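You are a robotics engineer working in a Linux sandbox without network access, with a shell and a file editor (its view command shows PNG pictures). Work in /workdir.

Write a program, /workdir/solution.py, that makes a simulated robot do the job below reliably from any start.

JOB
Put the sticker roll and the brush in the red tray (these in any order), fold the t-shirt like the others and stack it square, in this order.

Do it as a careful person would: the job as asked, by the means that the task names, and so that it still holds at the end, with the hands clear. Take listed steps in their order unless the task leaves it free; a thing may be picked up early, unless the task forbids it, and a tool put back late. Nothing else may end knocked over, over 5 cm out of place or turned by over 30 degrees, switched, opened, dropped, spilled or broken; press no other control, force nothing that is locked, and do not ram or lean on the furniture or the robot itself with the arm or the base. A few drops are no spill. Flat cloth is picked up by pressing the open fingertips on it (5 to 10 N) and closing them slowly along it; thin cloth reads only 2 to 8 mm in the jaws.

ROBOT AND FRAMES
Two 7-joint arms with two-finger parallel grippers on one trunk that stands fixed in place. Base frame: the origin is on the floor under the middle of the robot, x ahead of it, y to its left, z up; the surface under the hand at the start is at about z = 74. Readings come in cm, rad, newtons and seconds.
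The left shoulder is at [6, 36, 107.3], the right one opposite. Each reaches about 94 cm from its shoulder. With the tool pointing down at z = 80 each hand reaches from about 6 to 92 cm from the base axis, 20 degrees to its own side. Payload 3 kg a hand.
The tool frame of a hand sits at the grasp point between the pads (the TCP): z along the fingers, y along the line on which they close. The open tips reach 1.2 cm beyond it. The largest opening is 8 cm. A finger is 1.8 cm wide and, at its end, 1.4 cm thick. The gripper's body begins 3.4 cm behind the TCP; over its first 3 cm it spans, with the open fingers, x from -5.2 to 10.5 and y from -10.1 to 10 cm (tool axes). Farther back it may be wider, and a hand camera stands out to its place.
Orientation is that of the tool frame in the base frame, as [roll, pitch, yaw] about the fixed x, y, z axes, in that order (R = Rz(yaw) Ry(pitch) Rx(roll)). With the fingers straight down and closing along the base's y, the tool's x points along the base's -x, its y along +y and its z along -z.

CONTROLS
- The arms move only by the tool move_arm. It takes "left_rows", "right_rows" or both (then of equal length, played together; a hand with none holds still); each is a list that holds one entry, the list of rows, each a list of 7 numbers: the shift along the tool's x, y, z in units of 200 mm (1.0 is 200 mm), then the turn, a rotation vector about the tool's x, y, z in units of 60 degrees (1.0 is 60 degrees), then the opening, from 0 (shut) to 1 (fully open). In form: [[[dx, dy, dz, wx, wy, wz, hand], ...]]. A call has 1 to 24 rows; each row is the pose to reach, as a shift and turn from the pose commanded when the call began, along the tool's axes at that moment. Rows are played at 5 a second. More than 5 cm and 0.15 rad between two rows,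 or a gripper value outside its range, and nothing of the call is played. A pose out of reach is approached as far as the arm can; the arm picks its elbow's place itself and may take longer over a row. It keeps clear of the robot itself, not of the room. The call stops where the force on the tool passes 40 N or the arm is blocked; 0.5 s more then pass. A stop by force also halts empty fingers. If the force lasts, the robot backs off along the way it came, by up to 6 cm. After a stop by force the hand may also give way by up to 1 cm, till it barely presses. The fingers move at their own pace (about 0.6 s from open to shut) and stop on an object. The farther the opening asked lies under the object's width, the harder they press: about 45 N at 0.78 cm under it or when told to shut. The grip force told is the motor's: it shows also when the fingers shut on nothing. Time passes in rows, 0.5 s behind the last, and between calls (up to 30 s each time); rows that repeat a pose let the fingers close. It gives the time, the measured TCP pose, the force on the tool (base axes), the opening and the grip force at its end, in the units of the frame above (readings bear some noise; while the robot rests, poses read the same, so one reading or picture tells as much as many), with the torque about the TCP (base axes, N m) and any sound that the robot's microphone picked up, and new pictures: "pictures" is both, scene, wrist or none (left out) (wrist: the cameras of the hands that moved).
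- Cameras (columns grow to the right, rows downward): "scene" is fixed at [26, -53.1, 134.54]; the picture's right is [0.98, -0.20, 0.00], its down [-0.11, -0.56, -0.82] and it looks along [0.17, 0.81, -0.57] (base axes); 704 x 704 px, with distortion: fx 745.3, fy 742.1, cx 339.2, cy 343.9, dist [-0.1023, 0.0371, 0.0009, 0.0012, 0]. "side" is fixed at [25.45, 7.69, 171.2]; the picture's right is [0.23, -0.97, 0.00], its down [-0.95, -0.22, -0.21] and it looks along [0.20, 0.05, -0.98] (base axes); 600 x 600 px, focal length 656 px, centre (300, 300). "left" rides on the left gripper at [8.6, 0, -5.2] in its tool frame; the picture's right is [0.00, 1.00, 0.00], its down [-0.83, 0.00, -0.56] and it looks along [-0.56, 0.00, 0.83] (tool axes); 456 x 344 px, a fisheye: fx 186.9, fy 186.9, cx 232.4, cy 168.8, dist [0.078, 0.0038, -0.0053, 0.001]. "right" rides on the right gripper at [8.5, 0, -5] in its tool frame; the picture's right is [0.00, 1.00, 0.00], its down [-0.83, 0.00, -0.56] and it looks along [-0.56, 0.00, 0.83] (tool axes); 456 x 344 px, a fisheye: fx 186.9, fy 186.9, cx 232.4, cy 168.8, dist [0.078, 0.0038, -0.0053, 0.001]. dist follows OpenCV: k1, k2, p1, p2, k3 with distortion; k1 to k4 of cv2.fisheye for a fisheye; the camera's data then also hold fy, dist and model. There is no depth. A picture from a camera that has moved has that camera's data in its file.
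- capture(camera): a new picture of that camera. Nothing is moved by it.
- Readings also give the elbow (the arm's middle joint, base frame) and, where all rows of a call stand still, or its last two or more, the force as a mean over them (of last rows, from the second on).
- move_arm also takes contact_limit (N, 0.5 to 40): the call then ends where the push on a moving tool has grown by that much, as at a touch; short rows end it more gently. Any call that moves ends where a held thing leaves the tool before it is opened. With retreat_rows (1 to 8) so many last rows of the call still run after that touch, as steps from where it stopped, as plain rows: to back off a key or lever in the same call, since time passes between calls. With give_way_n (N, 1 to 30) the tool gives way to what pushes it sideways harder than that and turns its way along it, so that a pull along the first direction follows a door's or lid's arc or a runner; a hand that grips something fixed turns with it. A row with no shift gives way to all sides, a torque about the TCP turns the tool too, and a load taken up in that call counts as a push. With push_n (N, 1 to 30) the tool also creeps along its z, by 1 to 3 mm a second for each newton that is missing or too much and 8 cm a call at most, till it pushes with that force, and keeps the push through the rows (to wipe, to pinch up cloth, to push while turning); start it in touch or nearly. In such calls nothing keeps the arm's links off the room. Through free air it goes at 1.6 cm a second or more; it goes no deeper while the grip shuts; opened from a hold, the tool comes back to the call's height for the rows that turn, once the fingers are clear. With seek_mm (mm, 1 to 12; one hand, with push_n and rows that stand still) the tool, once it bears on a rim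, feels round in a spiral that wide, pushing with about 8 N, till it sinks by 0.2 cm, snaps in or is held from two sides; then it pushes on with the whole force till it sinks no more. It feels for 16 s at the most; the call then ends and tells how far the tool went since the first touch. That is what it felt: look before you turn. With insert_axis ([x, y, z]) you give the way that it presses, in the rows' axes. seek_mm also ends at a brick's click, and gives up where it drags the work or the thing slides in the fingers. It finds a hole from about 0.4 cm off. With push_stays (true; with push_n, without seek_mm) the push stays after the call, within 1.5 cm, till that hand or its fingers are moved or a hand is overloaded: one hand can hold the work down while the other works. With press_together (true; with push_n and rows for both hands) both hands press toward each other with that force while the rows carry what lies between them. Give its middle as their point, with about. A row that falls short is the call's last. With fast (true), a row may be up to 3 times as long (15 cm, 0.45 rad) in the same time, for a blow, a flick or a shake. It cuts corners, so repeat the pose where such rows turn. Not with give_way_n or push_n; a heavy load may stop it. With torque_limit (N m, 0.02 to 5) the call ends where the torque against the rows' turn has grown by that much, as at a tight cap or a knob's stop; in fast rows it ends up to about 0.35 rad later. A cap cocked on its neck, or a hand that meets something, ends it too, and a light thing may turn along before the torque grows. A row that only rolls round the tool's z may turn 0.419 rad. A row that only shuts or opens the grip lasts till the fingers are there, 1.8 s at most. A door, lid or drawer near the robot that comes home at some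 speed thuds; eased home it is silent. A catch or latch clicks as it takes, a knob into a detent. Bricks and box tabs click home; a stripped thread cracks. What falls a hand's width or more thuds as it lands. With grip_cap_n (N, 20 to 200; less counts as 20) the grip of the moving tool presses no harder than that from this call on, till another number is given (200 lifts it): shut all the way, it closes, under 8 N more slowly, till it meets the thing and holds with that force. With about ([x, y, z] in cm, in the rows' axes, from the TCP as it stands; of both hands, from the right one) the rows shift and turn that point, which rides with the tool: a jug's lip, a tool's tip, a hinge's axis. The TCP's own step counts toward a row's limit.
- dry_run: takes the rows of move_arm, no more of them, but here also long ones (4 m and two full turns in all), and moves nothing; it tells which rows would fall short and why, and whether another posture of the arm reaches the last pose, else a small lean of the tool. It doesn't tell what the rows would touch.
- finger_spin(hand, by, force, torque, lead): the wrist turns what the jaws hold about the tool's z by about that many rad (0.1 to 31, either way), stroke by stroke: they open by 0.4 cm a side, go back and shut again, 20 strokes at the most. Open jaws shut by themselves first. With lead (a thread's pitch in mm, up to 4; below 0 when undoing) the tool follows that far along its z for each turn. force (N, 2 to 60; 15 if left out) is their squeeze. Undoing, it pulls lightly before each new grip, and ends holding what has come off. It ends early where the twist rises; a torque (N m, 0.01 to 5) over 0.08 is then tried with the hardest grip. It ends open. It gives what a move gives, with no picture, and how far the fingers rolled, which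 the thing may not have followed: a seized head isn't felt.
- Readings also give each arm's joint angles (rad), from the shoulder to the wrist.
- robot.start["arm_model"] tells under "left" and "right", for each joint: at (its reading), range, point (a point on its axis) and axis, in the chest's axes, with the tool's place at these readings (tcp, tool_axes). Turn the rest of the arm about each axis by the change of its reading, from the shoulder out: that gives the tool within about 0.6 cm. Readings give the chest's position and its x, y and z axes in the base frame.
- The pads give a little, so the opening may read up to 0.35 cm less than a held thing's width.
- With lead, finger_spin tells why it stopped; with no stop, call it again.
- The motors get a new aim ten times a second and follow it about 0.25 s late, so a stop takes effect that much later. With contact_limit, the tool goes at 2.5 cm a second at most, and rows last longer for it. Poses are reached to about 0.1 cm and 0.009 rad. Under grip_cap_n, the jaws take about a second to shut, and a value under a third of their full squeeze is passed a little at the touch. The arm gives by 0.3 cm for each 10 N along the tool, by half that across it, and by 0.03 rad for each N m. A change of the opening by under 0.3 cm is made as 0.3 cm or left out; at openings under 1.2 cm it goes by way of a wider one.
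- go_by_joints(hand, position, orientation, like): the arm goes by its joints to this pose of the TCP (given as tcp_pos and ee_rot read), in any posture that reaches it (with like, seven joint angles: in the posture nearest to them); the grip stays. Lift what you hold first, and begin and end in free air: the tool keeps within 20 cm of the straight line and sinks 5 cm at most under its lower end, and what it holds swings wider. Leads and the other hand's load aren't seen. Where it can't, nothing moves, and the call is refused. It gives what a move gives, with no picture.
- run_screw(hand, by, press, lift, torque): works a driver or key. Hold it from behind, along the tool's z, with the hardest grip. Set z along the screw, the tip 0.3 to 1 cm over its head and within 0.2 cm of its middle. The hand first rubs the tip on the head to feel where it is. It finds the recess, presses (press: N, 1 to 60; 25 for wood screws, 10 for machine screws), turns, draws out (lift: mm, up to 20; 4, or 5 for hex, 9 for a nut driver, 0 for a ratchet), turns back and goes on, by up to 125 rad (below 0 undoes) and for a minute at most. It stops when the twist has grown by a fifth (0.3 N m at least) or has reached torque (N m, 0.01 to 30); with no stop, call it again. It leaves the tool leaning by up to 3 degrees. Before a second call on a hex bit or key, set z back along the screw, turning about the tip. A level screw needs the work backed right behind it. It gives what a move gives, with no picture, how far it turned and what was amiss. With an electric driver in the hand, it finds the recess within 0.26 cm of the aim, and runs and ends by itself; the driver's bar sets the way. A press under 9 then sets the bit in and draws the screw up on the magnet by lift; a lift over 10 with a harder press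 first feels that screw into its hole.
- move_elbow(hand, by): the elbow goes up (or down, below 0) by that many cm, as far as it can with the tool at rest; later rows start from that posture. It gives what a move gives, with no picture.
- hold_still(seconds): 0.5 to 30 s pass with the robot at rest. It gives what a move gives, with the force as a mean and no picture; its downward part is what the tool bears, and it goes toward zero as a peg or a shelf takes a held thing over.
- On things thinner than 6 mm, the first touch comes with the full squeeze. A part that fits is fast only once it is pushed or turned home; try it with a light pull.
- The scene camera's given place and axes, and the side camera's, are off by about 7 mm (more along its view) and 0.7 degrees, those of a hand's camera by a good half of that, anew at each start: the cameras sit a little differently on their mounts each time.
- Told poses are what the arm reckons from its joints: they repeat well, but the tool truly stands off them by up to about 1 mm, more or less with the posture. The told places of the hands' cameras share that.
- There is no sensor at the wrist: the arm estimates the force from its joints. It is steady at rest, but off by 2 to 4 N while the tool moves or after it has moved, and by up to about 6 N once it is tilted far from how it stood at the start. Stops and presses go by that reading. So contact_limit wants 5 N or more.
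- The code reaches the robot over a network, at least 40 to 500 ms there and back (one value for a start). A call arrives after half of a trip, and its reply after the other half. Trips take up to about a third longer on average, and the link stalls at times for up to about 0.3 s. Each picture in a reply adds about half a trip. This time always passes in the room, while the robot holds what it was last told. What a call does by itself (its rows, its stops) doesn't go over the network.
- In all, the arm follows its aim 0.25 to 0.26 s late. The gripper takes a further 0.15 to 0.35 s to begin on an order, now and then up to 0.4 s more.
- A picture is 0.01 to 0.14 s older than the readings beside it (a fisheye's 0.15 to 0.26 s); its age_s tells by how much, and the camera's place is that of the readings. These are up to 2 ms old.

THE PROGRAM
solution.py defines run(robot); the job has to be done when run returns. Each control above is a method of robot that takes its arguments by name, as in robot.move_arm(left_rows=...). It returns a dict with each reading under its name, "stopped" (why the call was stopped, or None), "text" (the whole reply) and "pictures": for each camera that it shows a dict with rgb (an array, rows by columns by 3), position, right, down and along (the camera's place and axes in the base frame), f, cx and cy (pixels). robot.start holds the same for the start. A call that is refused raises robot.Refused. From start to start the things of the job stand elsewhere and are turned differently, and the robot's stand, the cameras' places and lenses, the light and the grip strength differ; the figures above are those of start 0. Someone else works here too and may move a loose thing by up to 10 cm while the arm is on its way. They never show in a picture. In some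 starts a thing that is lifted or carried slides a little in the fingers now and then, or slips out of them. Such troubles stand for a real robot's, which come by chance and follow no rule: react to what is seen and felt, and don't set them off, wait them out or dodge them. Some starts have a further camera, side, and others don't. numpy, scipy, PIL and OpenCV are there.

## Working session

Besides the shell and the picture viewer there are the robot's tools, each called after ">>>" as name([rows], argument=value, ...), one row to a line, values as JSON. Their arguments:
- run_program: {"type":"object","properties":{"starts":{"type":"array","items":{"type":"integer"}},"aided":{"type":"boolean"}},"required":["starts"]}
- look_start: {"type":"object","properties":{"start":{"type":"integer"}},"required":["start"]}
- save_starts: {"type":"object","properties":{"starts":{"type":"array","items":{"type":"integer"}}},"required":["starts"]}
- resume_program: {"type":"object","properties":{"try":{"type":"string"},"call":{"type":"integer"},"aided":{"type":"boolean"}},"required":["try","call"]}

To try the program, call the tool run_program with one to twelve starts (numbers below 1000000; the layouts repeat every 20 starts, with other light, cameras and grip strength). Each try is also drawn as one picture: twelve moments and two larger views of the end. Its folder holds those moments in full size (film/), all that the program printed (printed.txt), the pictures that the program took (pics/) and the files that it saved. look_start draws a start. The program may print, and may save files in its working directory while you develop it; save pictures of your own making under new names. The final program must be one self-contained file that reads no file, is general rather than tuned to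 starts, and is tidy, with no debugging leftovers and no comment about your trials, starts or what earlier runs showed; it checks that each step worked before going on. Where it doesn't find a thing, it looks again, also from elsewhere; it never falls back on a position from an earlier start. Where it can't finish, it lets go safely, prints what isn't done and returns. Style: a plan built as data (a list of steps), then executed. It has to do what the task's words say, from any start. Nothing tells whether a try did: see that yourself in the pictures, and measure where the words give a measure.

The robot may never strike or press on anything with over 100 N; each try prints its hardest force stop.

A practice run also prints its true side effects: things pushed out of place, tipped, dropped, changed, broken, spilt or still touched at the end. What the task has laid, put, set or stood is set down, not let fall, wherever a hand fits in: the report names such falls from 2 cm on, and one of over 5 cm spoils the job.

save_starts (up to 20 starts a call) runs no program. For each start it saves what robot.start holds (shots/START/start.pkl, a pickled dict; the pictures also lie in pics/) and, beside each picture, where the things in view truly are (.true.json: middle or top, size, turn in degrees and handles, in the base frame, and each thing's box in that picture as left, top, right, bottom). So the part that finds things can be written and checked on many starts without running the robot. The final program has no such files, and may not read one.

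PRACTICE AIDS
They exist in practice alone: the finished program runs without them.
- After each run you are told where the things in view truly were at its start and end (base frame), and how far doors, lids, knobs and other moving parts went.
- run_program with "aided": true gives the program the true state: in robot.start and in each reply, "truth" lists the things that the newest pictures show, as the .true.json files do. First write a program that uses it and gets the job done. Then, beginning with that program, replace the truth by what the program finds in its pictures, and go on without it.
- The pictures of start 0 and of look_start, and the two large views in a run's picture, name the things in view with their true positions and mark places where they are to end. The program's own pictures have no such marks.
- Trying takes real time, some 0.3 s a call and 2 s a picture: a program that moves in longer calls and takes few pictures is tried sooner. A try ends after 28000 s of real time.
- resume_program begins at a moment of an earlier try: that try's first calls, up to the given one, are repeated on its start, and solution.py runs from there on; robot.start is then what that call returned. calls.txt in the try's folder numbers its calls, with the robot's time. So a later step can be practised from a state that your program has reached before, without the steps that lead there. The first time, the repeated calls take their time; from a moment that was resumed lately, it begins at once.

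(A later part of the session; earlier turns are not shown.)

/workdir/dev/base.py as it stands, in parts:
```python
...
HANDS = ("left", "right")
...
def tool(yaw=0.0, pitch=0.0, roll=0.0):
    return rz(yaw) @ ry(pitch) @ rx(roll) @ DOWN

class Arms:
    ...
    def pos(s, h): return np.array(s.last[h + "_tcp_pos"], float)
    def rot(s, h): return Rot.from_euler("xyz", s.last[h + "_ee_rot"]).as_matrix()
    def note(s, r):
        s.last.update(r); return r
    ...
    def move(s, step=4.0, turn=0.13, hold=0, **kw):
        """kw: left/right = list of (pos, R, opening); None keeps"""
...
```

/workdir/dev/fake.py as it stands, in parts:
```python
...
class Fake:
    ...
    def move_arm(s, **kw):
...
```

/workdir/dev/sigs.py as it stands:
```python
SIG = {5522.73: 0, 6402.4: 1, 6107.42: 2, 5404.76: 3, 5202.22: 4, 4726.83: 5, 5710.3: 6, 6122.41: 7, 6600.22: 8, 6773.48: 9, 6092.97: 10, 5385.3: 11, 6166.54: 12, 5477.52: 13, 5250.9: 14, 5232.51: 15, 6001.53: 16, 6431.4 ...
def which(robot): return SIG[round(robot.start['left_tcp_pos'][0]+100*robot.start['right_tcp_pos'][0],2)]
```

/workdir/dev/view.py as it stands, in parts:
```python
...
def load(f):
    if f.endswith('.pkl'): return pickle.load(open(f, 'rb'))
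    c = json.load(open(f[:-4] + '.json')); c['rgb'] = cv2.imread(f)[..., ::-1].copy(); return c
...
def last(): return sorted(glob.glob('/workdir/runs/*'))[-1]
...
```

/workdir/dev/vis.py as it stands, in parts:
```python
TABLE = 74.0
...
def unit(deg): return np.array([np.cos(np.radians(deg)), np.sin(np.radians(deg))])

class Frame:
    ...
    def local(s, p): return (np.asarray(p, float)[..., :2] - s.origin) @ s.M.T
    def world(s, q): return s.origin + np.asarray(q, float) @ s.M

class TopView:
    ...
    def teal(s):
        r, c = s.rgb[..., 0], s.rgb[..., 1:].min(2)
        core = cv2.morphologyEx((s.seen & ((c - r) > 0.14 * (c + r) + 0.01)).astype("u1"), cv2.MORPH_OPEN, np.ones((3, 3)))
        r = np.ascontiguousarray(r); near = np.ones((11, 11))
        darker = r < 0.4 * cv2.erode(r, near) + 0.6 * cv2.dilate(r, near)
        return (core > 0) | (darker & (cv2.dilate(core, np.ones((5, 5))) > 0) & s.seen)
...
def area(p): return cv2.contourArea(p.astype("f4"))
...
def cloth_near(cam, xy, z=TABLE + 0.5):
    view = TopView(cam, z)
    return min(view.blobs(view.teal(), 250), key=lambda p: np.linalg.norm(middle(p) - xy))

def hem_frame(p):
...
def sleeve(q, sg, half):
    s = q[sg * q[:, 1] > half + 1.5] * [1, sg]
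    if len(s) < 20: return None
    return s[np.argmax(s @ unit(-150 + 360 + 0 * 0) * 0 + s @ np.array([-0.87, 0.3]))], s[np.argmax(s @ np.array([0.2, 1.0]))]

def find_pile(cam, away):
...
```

View /workdir/v/a.jpg

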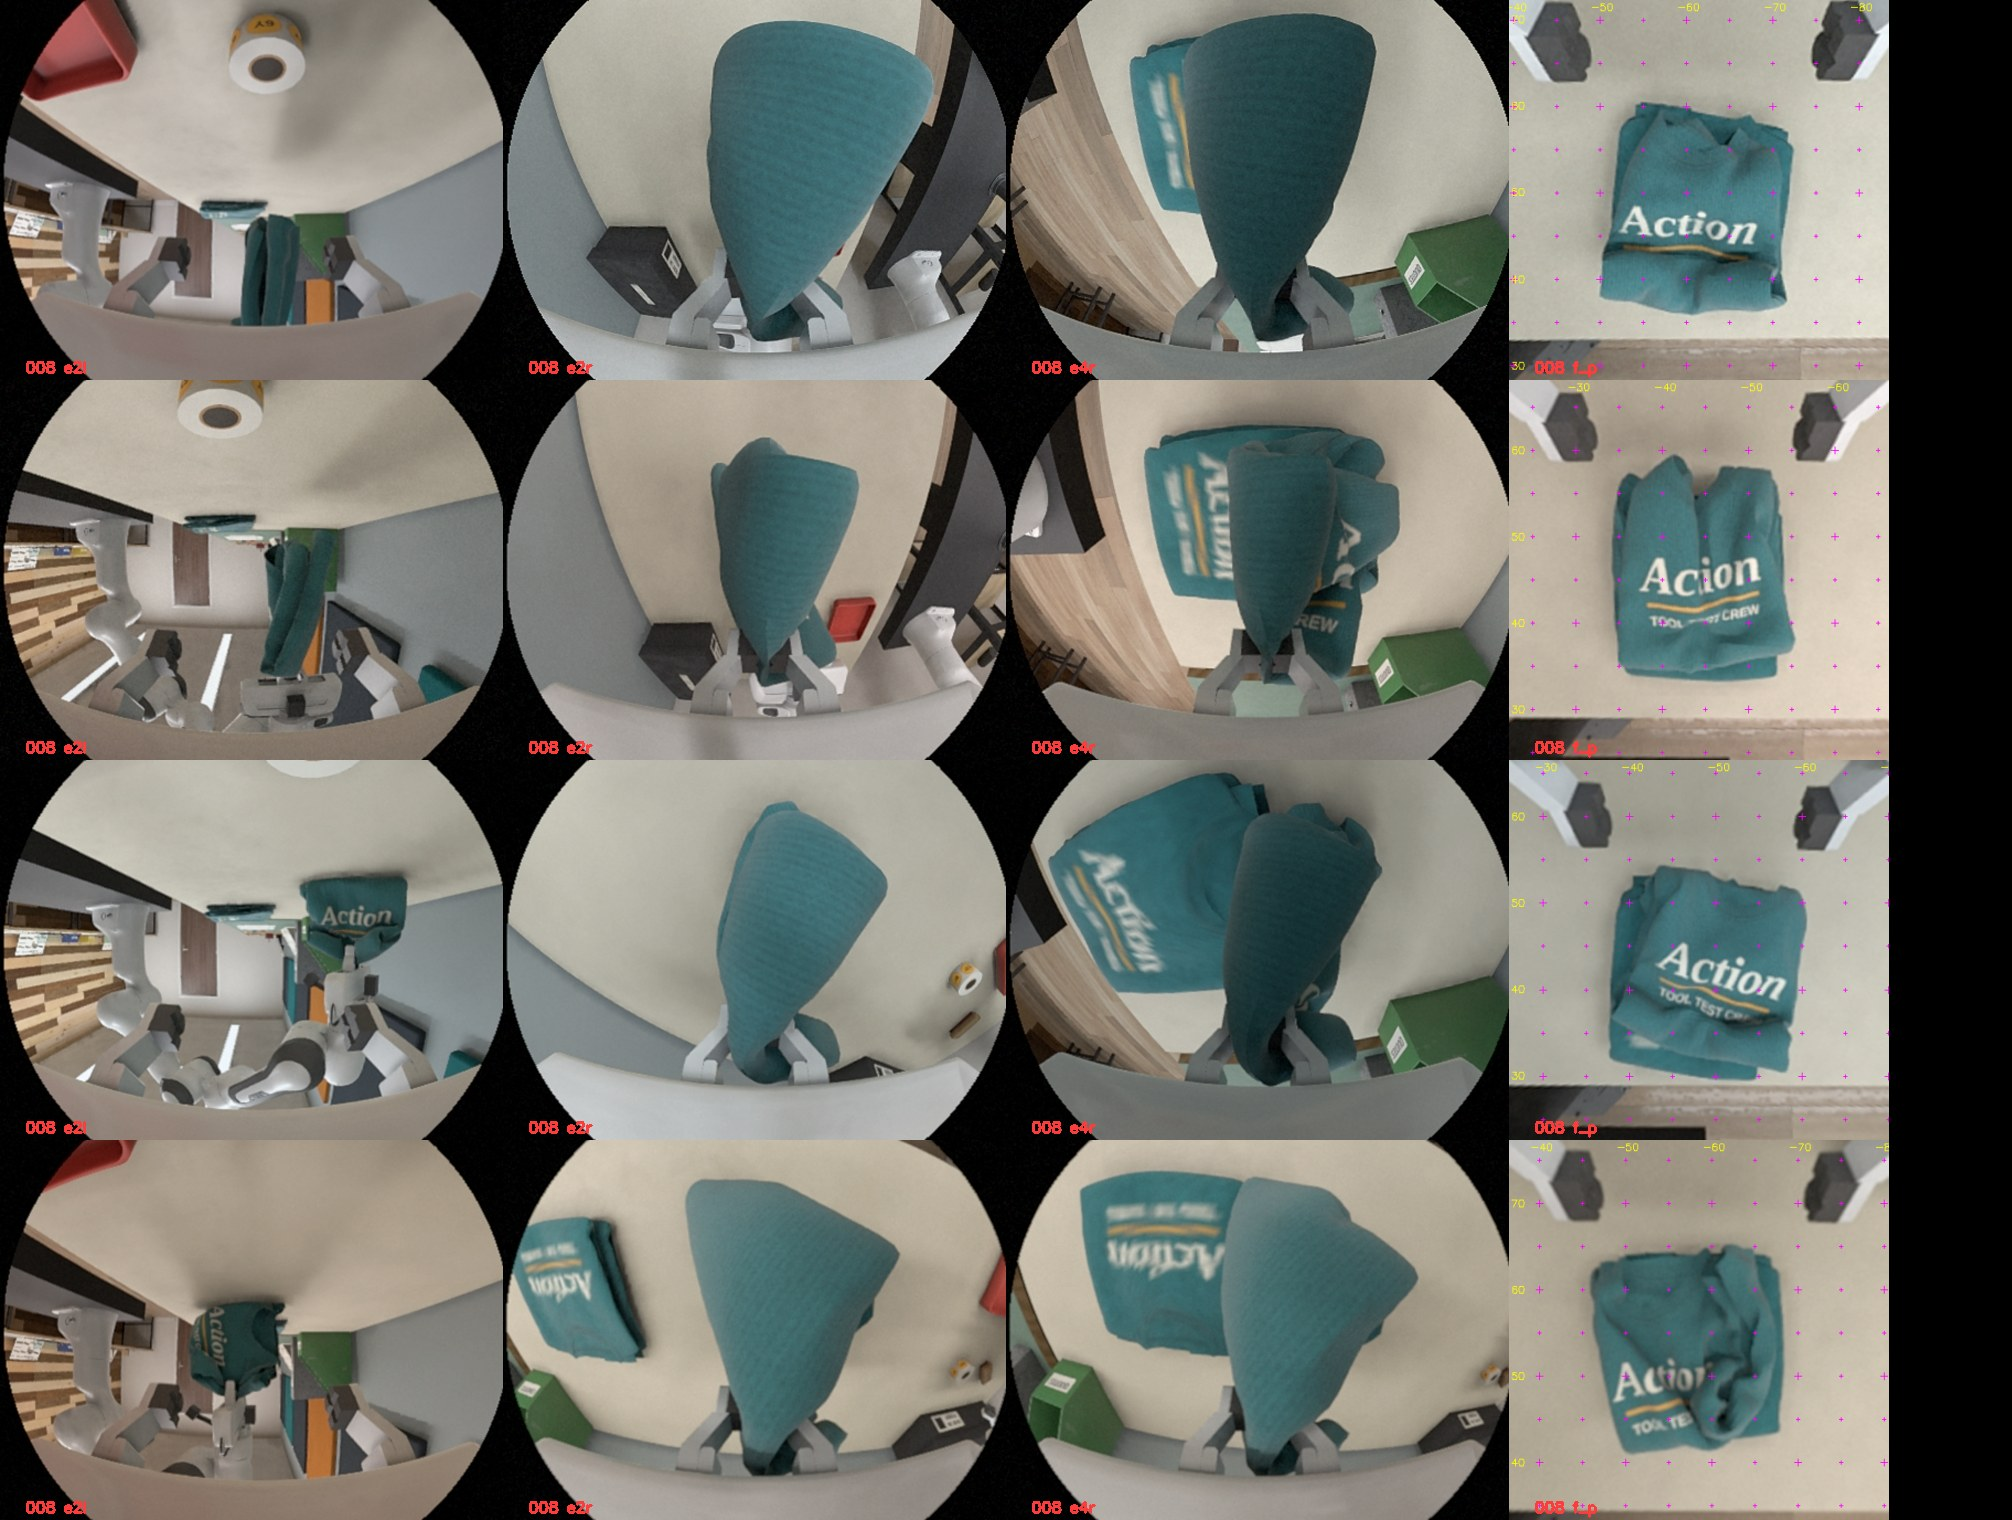

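```bash
cd /workdir; python3 - <<'E'
import json,glob
for s in range(20):
    T={}
    for f in glob.glob(f'shots/{s}/pics/*.true.json'):
        for o in json.load(open(f))['things']:
            T.setdefault(o['name'],[]).append(o)
    t=T['teal t-shirt'][0]; p=[o for o in T.get('folded teal t-shirt',[]) if o['centre'][2]>76]
    print(s,t['corners'][0][0],t['centre'][1],[(o['centre'][:2],o.get('turn_deg',o.get('turn'))) for o in p[:1]])
print(T['teal t-shirt'][0])
E
cat dev/view.py
```

```text
0 29.9 -8.0 [([42.7, -47.9], None)]
1 34.9 -23.0 []
2 34.9 -23.0 []
3 34.9 -18.0 [([46.3, -50.6], None)]
4 34.9 -23.0 []
5 29.9 -23.0 []
6 29.9 -8.0 []
7 29.9 -13.0 []
8 34.9 -18.0 [([53.6, -58.3], None)]
9 24.9 -18.0 []
10 34.9 -8.0 []
11 24.9 -13.0 []
12 24.9 -23.0 []
13 24.9 -13.0 []
14 24.9 -23.0 []
15 24.9 -18.0 []
16 34.9 -23.0 [([50.8, -65.0], None)]
17 34.9 -13.0 [([57.2, -55.8], None)]
18 34.9 -23.0 [([52.2, -63.1], None)]
19 24.9 -13.0 []
{'name': 'teal t-shirt', 'centre': [50.9, -13.0, 74.2], 'corners': [[24.9, 5.2, 74.3], [24.9, -31.2, 74.2], [63.6, -40.4, 74.3], [63.6, 14.5, 74.3]], 'top_z': 74.8, 'own_corners': [[24.9, -31.2, 74.2], [24.9, 5.2, 74.3], [63.6, 14.5, 74.3], [63.6, -40.4, 74.3]], 'lies_open': 1.0, 'neck': [73.3, -13.0, 74.2], 'box': [0, 163, 337, 474]}
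import sys, pickle, json, glob, os, numpy as np, cv2
sys.path.insert(0, '/workdir/dev')
from base import project
def load(f):
    if f.endswith('.pkl'): return pickle.load(open(f, 'rb'))
    c = json.load(open(f[:-4] + '.json')); c['rgb'] = cv2.imread(f)[..., ::-1].copy(); return c
def ortho(cam, box, z=74.3, ppc=10, grid=True):
    x0, x1, y0, y1 = box
    X, Y = np.meshgrid(np.arange(x1, x0, -1 / ppc), np.arange(y1, y0, -1 / ppc), indexing='ij')
    u, v, ok = project(cam, np.stack([X, Y, np.full_like(X, z)], -1))
    im = cv2.remap(np.ascontiguousarray(cam['rgb']), u.astype('f4'), v.astype('f4'), cv2.INTER_CUBIC); im[~ok] = 0
    im = np.clip(255 * (im / 255.) ** 0.75, 0, 255).astype('u1')
    if grid:
        for x in range(int(np.ceil(x0 / 5) * 5), int(x1) + 1, 5):
            for y in range(int(np.ceil(y0 / 5) * 5), int(y1) + 1, 5):
                cv2.drawMarker(im, (int(round((y1 - y) * ppc)), int(round((x1 - x) * ppc))), (255, 0, 255), cv2.MARKER_CROSS, 5 if (x % 10 or y % 10) else 9)
            if x % 10 == 0: cv2.putText(im, str(x), (2, int((x1 - x) * ppc) + 4), 0, .4, (255, 255, 0))
        for y in range(int(np.ceil(y0 / 10) * 10), int(y1) + 1, 10): cv2.putText(im, str(y), (int((y1 - y) * ppc) - 10, 12), 0, .4, (255, 255, 0))
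    return im
def sheet(ims, out, cols=3, h=None, names=None):
    if h: ims = [cv2.resize(i, (int(i.shape[1] * h / i.shape[0]), h), interpolation=cv2.INTER_AREA if i.shape[0] > h else cv2.INTER_CUBIC) for i in ims]
    H = max(i.shape[0] for i in ims); W = max(i.shape[1] for i in ims); rows = -(-len(ims) // cols)
    M = np.zeros((rows * H, min(cols, len(ims)) * W, 3), 'u1')
    for k, i in enumerate(ims):
        i = np.ascontiguousarray(i)
        if names: cv2.putText(i, names[k], (25, i.shape[0] - 8), 0, .5, (255, 60, 60), 2)
        M[k // cols * H:k // cols * H + i.shape[0], k % cols * W:k % cols * W + i.shape[1]] = i
    cv2.imwrite(out, M[..., ::-1], [cv2.IMWRITE_JPEG_QUALITY, 88])
def last(): return sorted(glob.glob('/workdir/runs/*'))[-1]
if __name__ == '__main__':
    # view.py [run] cols h : all pkl of a run; names with _o are drawn from above
    run = last() if sys.argv[1] == '-' else glob.glob('/workdir/runs/' + sys.argv[1] + '*')[0]
    box = eval(sys.argv[2]); cols = int(sys.argv[3]); h = int(sys.argv[4]); pat = sys.argv[5] if len(sys.argv) > 5 else '*'
    fs = sorted(glob.glob(run + '/' + pat + '.pkl'))
    ims = [ortho(load(f), box) if '_o' in os.path.basename(f) else np.clip(255 * (load(f)['rgb'] / 255.) ** .75, 0, 255).astype('u1') for f in fs]
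    sheet(ims, '/workdir/v/a.jpg', cols, h, [os.path.basename(f)[:-4] for f in fs])
```

```bash
cd /workdir; cat > dev/cloth2.py <<'E'

SHOULDER = {"left": np.array([6.0, 36.0]), "right": np.array([6.0, -36.0])}
UP = np.array([0, 0, 1.0])
def v3(xy): return np.array([xy[0], xy[1], 0.0])
def heading(d): return np.degrees(np.arctan2(d[1], d[0]))
def leaned(h, xy, R):
    d = np.asarray(xy[:2]) - SHOULDER[h]; r = np.linalg.norm(d)
    ang = np.clip((r - 75.5) * 3.0, 0, 25)
    ax = np.array([d[1], -d[0], 0]) / r
    y = R[:, 1]; c = ax @ y
    if abs(c) > 0.5: ax, ang = y * np.sign(c), min(30, ang / abs(c))
    return Rot.from_rotvec(np.radians(ang) * ax).as_matrix() @ R
def at(h, xy, z, R, o):
    R = leaned(h, xy, R)
    return (np.array([*xy, z]) - 1.2 * R[:, 2], R, o / 8)
def eye(xy, z, yaw=0, pitch=28):
    R = tool(yaw, pitch); return (np.array([*xy, z]) - R @ [8.5, 0, -5], R, 1)
def tipped(R, out, deg): return Rot.from_rotvec(np.radians(deg) * np.cross(UP, v3(out))).as_matrix() @ R

def pinch(A, spots, push=7, thick=0.3, z=TABLE, lift=5, keep=1.0):
    """spots: hand -> (edge point, outward unit, R, opening, depth of the inner finger)"""
    for attempt in range(3):
        mid = {h: e - n * (depth - o / 2) for h, (e, n, R, o, depth) in spots.items()}
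        A.move(**{h: [at(h, mid[h], z + thick + dz, R, o) for dz in ((lift + 5, lift) if attempt == 0 else (2.5,)) + (1.6, 0.7, 0.3)] for h, (e, n, R, o, depth) in spots.items()})
        A.note(A.r.move_arm(**{h + "_rows": [[[0, 0, 0, 0, 0, 0, s[3] / 8]] * 5] for h, s in spots.items()}, push_n=push))
        kw = {}; rows = int(np.ceil(max(s[3] for s in spots.values()) * 1.1 + 4))
        for h, (e, n, R, o, depth) in spots.items():
            d = A.rot(h).T @ v3(-n * o / 2 * keep) / 20
            kw[h + "_rows"] = [[[*map(float, d * min(1, max(0, k - 1) / rows)), 0, 0, 0, max(0, o / 8 * (1 - k / rows))] for k in range(1, rows + 3)]]
        A.note(A.r.move_arm(**kw, push_n=push))
        print(" pinch", *["%s z%.2f w%.2f" % (h[0], A.pos(h)[2], A.last[h + "_gripper_width"]) for h in spots], end=";")
        for h in spots: A.open[h] = 0
        spots = {h: (e, n, R, min(8, o + 1), depth + 1) for h, (e, n, R, o, depth) in spots.items() if A.last[h + "_gripper_width"] < 0.06}
        if not spots: return
        A.move(**{h: (A.pos(h) + 2.5 * UP,) for h in spots})

def held(A, hands=HANDS): print(" held", *[A.last[h + "_gripper_width"] for h in hands])
def look(A, xy, name, z=118, **kw):
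    A.move(right=eye(xy, z), **kw); return A.snap("right", name)
def let_go(A, dirs, o=3.4, sweep=3.0, rise=0.6):
    A.move(**{h: (None, None, o / 8) for h in dirs})
    A.move(step=2.5, **{h: [(A.pos(h) + v3(d) * sweep / 2 + UP * rise / 2,), (A.pos(h) + v3(d) * sweep + UP * rise,), (A.pos(h) + v3(d) * (sweep + 1) + 9 * UP,)] for h, d in dirs.items()})

def side_fold(A, f, half, q, sg, line, P, shift=0.0, ahead=0.0, bed=0.0):
    low, tip = sleeve(q, sg, half); e = (tip - low) / np.linalg.norm(tip - low); n = np.array([-e[1], e[0]])
    op, depth = P.get("op", 3.0), P.get("depth", 3.3)
    g = {"right": (low + P.get("t", .6) * (tip - low), n, bed), "left": (np.array([2.6, half]), np.array([0, 1.0]), 0)}
    m = np.array([1, sg]); yaw = lambda nn: sg * np.degrees(np.arctan2(-nn[0], nn[1]))
    pinch(A, {h: (f.world(p * m), (nn * m) @ f.M, tool(f.deg + yaw(nn)), op, depth) for h, (p, nn, b) in g.items()})
    ways = {}
    for h, (p, nn, b) in g.items():
        p = f.local(A.pos(h) + 1.2 * A.rot(h)[:, 2]) * m; r = p[1] - line; w = []
        if shift > 0:
            for k in np.linspace(0, 1, 5)[1:]: w.append(at(h, f.world((p + [k * ahead, k * (shift - 1.0)]) * m), TABLE + 0.3 + min(3.6, 7 * k), tool(f.deg + yaw(nn)), 0))
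        for a in range(60 if shift > 0 else 15, 181, 15):
            k = a / 180
            w.append(at(h, f.world(np.array([p[0] + ahead, shift + line + r * np.cos(np.radians(a))]) * m), TABLE + 0.3 + P.get("k", 0.85) * r * np.sin(np.radians(a)) + (P.get("rel", 1.4) + b) * k, tool(f.deg + yaw(nn) * (1 - 2 * k)), 0))
        ways[h] = w
    A.move(step=3, **ways); held(A)
    let_go(A, {h: (nn * [1, -1] * m) @ f.M for h, (p, nn, b) in g.items()}, 3.2, 4)

def half_fold(A, f, half, p, P, collar=False):
    q = f.local(p); length = q[:, 0].max(); v = half - 2.4; op, depth = 3.2, 3.6
    R = {"left": tool(f.deg - 90), "right": tool(f.deg + 90)}; V = {"left": v, "right": -v}
    if collar:
        edge = np.mean([q[abs(q[:, 1] - s) < 0.5, 0].max() for s in (v, -v)]); f = Frame(f.world([length, 0]), f.deg + 180); V = {h: -V[h] for h in V}; e0 = length - edge
        ua, H = 4.0, 19
    else:
        e0 = 0; ua = 6 + np.sqrt(max(31 ** 2 - (f.origin[1] - v + 36) ** 2, 22 ** 2)) - f.origin[0]; ua = max(ua, 0)
        H = np.clip((f.origin[0] + 37.5 - P["xc"] - (depth - ua) + 9.3) / 0.93, 14, 27)
    A.move(**{h: at(h, f.world([e0 + 2, V[h]]), 88, R[h], op) for h in HANDS})
    pinch(A, {h: (f.world([e0, V[h]]), -f.M[0], R[h], op, depth) for h in HANDS}, thick=0.7)
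    u = e0 + depth
    A.move(step=3, **{h: [at(h, f.world([u + (ua - u) * k, V[h]]), TABLE + 0.6 + H * k, R[h], 0) for k in (0.1, 1)] for h in HANDS}, hold=1)
    cam = A.snap("right", "c2_o")
    view = TopView(cam, TABLE + 0.4, 60); pts = f.local(view.xy[cv2.erode(view.teal().astype("u1"), np.ones((3, 3))) > 0]); pts = pts[(abs(pts[:, 1]) < 8) & (pts[:, 0] < length + 2)]
    end = pts[:, 0].max() + 0.15; print(" dragged", round(length - end, 1), "H", round(H, 1), end="")
    land = end - (0.0 if collar else 1.2) - 2.2 - e0; fold = end - length / 2; r = land - fold
    path = [(fold - 4, min(H, 0.95 * r))] + [(fold + r * np.sin(np.radians(a)), 2.0 * a / 90 + 0.9 * r * np.cos(np.radians(a)) ** 1.3) for a in (15, 30, 45, 60, 70, 80, 86, 89.99)]
    A.move(step=3, **{h: [at(h, f.world([a, V[h]]), TABLE + z, R[h], 0) for a, z in path] for h in HANDS}); held(A)
    let_go(A, {h: f.M[0] for h in HANDS}, 3.6, 3.5, 1.2)
    return f.world([end - length / 4, 0])

def pack(A, c, deg, name):
    """frame with u toward the collar"""
    left = at("left", (42, c[1] + 32), 95, tool(-30), 8)
    cam = look(A, np.asarray(c) + [3, 0], name, 110, left=left); p = cloth_near(cam, c, TABLE + 1.2)
    c, size, ang = cv2.minAreaRect(p.astype("f4")); ang = (ang - deg + 45) % 90 - 45 + deg
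    f = Frame(c, ang); L, W = np.ptp(f.local(p), axis=0); print("pack", np.round(c, 1), round(ang, 1), round(L, 1), round(W, 1), "fill %.2f" % (area(p) / L / W))
    return f, L, W

LAY = ((0.03, 1.0), (.15, .92), (.3, .82), (.45, .69), (.6, .53), (.72, .38), (.83, .23), (.92, .1), (1, 0))
def flip2(A, f, L, W, side, end):
    """two hands; end: where the held edge lands, along the way of the flip"""
    if side:
        n = f.M[1]; size = W; e = {"left": f.world([-L / 2 + 2.6, W / 2]), "right": f.world([L / 2 - 5, W / 2])}; R = {"left": tool(f.deg), "right": tool(f.deg + 180)}
        A.move(right=[at("right", e["right"] + [4, -8], 95, tool(f.deg + a), 4) for a in (90, 180)])
    else:
        n = -f.M[0]; size = L; e = {"left": f.world([-L / 2, W / 2 - 2.4]), "right": f.world([-L / 2, -W / 2 + 2.4])}; R = {"left": tool(f.deg - 90), "right": tool(f.deg + 90)}
        A.move(**{h: at(h, e[h], 92, R[h], 4) for h in HANDS})
    pinch(A, {h: (e[h], n, tipped(R[h], n, 5), 4.5, 3.6) for h in HANDS}, thick=0.9, push=8)
    Lh = size - 2.5; s0 = end - size
    way = [(3.6, 3), (3.6 + (s0 - 3.6) * .5, .6 * Lh), (s0, Lh + 2.5)] + [(s0 + (size - 2.4) * k, 1.9 + z * (Lh - 1)) for k, z in LAY]
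    A.move(step=3, **{h: [at(h, e[h] - n * s, TABLE + z, R[h], 0) for s, z in way] for h in HANDS}); held(A)
    let_go(A, {h: -n for h in HANDS}, 4, 3.5, 1.2)
    if side: A.move(left=(A.pos("left") + [0, 15, 6],), right=[at("right", A.pos("right")[:2] - [0, 5], 95, tool(a), 8) for a in (90, 30)])
    return (f.origin + n * size / 2) - n * (end - size / 2)

def dubins(p0, a0, p1, a1, r, ds=1.0):
    best = None
    for s0 in (1, -1):
        for s1 in (1, -1):
            c0, c1 = p0 + s0 * r * unit(a0 + 90), p1 + s1 * r * unit(a1 + 90); d = c1 - c0; D = np.linalg.norm(d)
            if s0 != s1 and D < 2 * r: continue
            a = heading(d) + (np.degrees(np.arcsin(2 * r / D)) * s0 if s0 != s1 else 0); run = D if s0 == s1 else np.sqrt(D * D - 4 * r * r)
            t0, t1 = s0 * ((s0 * (a - a0)) % 360), s1 * ((s1 * (a1 - a)) % 360); cost = np.radians(abs(t0) + abs(t1)) * r + run
            if best is None or cost < best[0]: best = (cost, s0, s1, c0, c1, t0, t1, run)
    cost, s0, s1, c0, c1, t0, t1, run = best; out = []
    for t in np.linspace(0, t0, int(abs(t0) / 6) + 2): out.append((c0 - s0 * r * unit(a0 + t + 90), a0 + t))
    for s in np.linspace(0, run, int(run / 2.5) + 2)[1:]: out.append((c0 - s0 * r * unit(a0 + t0 + 90) + s * unit(a0 + t0), a0 + t0))
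    for t in np.linspace(0, t1, int(abs(t1) / 6) + 2)[1:]: out.append((c1 - s1 * r * unit(a0 + t0 + t + 90), a0 + t0 + t))
    return out

def one_hand(A, f, L, W, pile, P):
    """f: u toward the collar, as it lies"""
    grip, flip, H = P["grip"], P.get("flip"), P.get("H"); op, depth = P.get("top", 4.5), P.get("tdepth", 3.4); top = TABLE + 4.0
    g = {"fold": (-L / 2, 0), "right": (0, -W / 2), "left": (0, W / 2), "corner": (-L / 2 + .4, -W / 2 + .4)}[grip]; g = np.array(g); size = 2 * np.linalg.norm(g)
    n = g / np.linalg.norm(g) @ f.M; e = f.world(g)
    out = Frame(pile.origin, pile.deg + P.get("reverse", 0)); g1 = g * [1, -1] if flip and grip == "left" else g
    n1 = g1 / np.linalg.norm(g1) @ out.M; e1 = out.world(g1)
    a0 = heading(-n if flip else n); a1 = heading(n1); total = (a1 - a0 - 60) % 360 + 60 - 360
    if total < -270: total += 360
    yaw0 = min((heading(n) + 90 + 180 * k for k in range(-2, 3)), key=lambda y: abs(y + total / 2 - 20))
    A.move(right=[at("right", e, 92, tool(yaw0 * k), op) for k in (.5, 1)])
    keep = P.get("keep", 1.0)
    pinch(A, {"right": (e, n, tipped(tool(yaw0), n, P.get("ttilt", 5)), op, depth)}, thick=0.9, push=8, keep=keep)
    p0 = A.pos("right")[:2]; stub = P.get("stub", 2.4); p1 = e1 - n1 * stub; Lh = size - 2.5
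    if H is None:
        way = [at("right", p0 - n * Lh * k, TABLE + 1 + z, tool(yaw0), 0) for k, z in (((0.03, 4), (0.15, 0.5 * Lh), (0.45, 0.85 * Lh), (0.9, Lh + 2), (0.9, Lh + 6)) if flip else ((0, 3), (.1, .5 * Lh), (.4, Lh), (.4, Lh + 6)))]
        over = P.get("over", 2.5); start = p1 - n1 * (Lh + over); here = p0 - n * Lh * (0.9 if flip else .4); Lv = Lh - P.get("less", 1)
        way += [at("right", here + (start - here) * k, top + Lv + 4, tool(yaw0 + total * k), 0) for k in np.linspace(0, 1, 7)[1:]]
        A.move(step=3, turn=0.14, right=way, hold=2); A.snap("right", "e2r")
        A.move(step=2.5, right=[at("right", start + (p1 - start) * k, top + 1.8 + z * Lv, tool(yaw0 + total), 0) for k, z in P.get("prof", LAY)])
    else:
        arm = P.get("arm", 15); way = []
        if flip:
            reach = 2 * size - 2.5 - 1.6 * H + 6
            way = [at("right", p0 - n * s, TABLE + 1 + H * np.sin(min(s / 12, 1) * np.pi / 2) ** .7, tool(yaw0), 0) for s in np.arange(2, reach, 2.5)]; p0 = p0 - n * reach
        fin = P.get("fin", 8)
        line = dubins(p0 - arm * unit(a0), a0, p1 - (arm + fin) * n1, a1, P.get("rad", 6)); line += [(line[-1][0] + n1 * s, line[-1][1]) for s in np.linspace(0, fin, 6)[1:]]
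        pts = np.array([p + arm * unit(a) for p, a in line]); s = np.r_[0, np.cumsum(np.linalg.norm(np.diff(pts, axis=0), axis=1))]
        zs = np.minimum(TABLE + 1 + H * (1 if flip else np.minimum(0.3 + s / 8, 1)), top + 1.8 + (s[-1] - s) * 0.9)
        way += [at("right", p, z, tool(yaw0 + a - a0), 0) for p, z, (_, a) in zip(pts, zs, line)]
        print(" far", pts[:, 0].max().round(), "turn", round(line[-1][1] - a0), round(total), end="")
        k = len(way) - 12
        A.move(step=3, turn=0.14, right=way[:k]); A.snap("right", "e2r"); A.move(step=2.5, turn=0.14, right=way[k:])
    held(A, ["right"])
    if P.get("spread"):
        A.move(step=1, right=(A.pos("right") - 0.8 * UP,)); A.move(right=[(None, None, k / 8) for k in range(1, 9)]); A.move(right=(A.pos("right") + 12 * UP,))
    else: let_go(A, {"right": n1}, 5, 3.5, 1.2)

def spin(A, f, by):
    y0 = 90.0
    A.move(right=[at("right", f.origin, z, tool(y0), 8) for z in (90, 78, 76, 75.4)])
    A.note(A.r.move_arm(right_rows=[[[0, 0, 0, 0, 0, 0, 1]] * 5], push_n=5))
    for _ in range(2): A.note(A.r.move_arm(right_rows=[[[0, 0, 0, 0, 0, -by / 2 / 60 * k / 12, 1] for k in range(1, 13)]], push_n=5))
    A.move(right=(A.pos("right") + 12 * UP,))
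E
cat > dev/e8.py <<'E'
LOW = ((0, 1.0), (.12, .8), (.25, .6), (.4, .45), (.55, .35), (.7, .27), (.83, .2), (.92, .09), (1, 0))
ROLL = dict(grip="fold", top=8, tdepth=7.8, keep=0, ttilt=0, spread=1, stub=4, less=1.5)
VAR = {0: dict(grip="fold", flip=1, H=10),
       6: dict(grip="fold", flip=1, H=16, arm=11),
       3: dict(pre="y", grip="fold", H=9),
       1: dict(grip="fold", flip=1, top=5.5, tdepth=4.8, over=9, prof=LOW, stub=3),
       2: dict(grip="left", flip=1, H=10),
       8: dict(pre="x", grip="right", H=9),
       17: dict(pre="x", grip="corner", H=9, arm=18, tdepth=4),
       10: dict(ROLL, pre="y"),
       11: dict(ROLL, collar=1),
       13: dict(collar=1, pre="spin", grip="right", H=12, arm=12),
       19: dict(collar=1, grip="fold", H=13, arm=12),
       15: dict(collar=1, grip="left", reverse=180, H=7)}
def run(robot):
    A = Arms(robot); P = VAR[which(robot)]
    cam = look(A, (48, -55), "0_p", 115); pile, size = find_pile(cam, (48, -60))
    cam = look(A, pile.origin, "0_p", 112); pile, size = find_pile(cam, pile.origin)
    cam = look(A, (57, -16), "a0_o", 120); p = cloth_near(cam, (55, -16)); f, half = hem_frame(p)
    shift = np.clip(-14 - f.origin[1], 0, 12); ahead = 0
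    if 0 < shift < 4: shift = 4
    side_fold(A, f, half, f.local(p), 1, 10.8, P, shift=shift, ahead=ahead)
    c = f.world([25 + ahead, shift]); park = at("left", f.world([8, 22 + shift]), 92, tool(0), 8)
    cam = look(A, c, "a1_o", 116, left=park); p = cloth_near(cam, c); f2, h2 = hem_frame(p)
    f0 = f; f = Frame(f2.world([0, half - h2]), f2.deg)
    side_fold(A, f, half, f.local(p), -1, 20.8 - (2 * h2 - half) + 0.3, dict(P, t=.7), bed=0.9)
    cam = look(A, c, "a2_o", 116, left=at("left", f.world([8, 16]), 92, tool(-60), 8)); p = cloth_near(cam, c); f, half = hem_frame(p); print("two", f.origin.round(1), round(f.deg, 1), round(2 * half, 1))
    P["xc"] = pile.world([0, 30])[0] + (6 if P["grip"] == "corner" else 0) if P["grip"] != "fold" else 48
    c = half_fold(A, f, half, p, P, P.get("collar"))
    f, L, W = pack(A, c, f.deg + 180 * P.get("collar", 0), "d1_o")
    if P.get("pre") == "y": f, L, W = pack(A, flip2(A, f, L, W, False, 28), f.deg + 180, "d2_o")
    if P.get("pre") == "x": f, L, W = pack(A, flip2(A, f, L, W, True, 25), f.deg, "d2_o")
    if P.get("pre") == "spin": spin(A, f, -180); f, L, W = pack(A, f.origin, f.deg - 180, "d2_o")
    one_hand(A, f, L, W, pile, P)
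    look(A, pile.origin + [2, 0], "f_p", 108)
E
cat dev/base.py dev/vis.py dev/cloth2.py dev/sigs.py dev/e8.py > solution.py
cd /tmp/w; cat > chk.py <<'E'
import sys, pickle, glob; sys.path.insert(0,'/workdir/dev')
from fake import Fake
src=open('/workdir/solution.py').read()
g={}; exec(src,g)
run=glob.glob('/workdir/runs/008_start1')[0]
def snap(s,cam,name=None):
    if name in('d1_o','d2_o'): name='d_o'
    try: return pickle.load(open(f'{run}/{name}.pkl','rb'))
    except Exception: return None
g['Arms'].snap=snap
for k in g['VAR']:
    g['which']=lambda r:k
    print('==',k); f=Fake(1,None); g['run'](f); print('time',f.st['time_s'])
E
python3 chk.py 2>&1 | grep -E "==|far|time|Err|line" | sed 's/pinch[^;]*;//g'
```

```text
== 0
  far 82.0 turn -187 -187 held 0.35
time 102.79999999999998
== 6
  far 72.0 turn -187 -187 held 0.35
time 102.19999999999997
== 3
  far 73.0 turn -187 -187 held 0.35
time 121.99999999999999
== 1
time 100.6
== 2
  far 52.0 turn -7 -7 held 0.35
time 89.39999999999999
== 8
  far 52.0 turn -7 -7 held 0.35
time 118.80000000000001
== 17
  far 66.0 turn -7 -7 held 0.35
time 123.80000000000001
== 10
time 124.80000000000001
== 11
time 101.4
== 13
  far 52.0 turn -7 -7 held 0.35
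time 105.80000000000001
== 19
  far 68.0 turn -187 -187 held 0.35
time 98.39999999999999
== 15
  far 52.0 turn -7 -7 held 0.35
time 88.19999999999999
```

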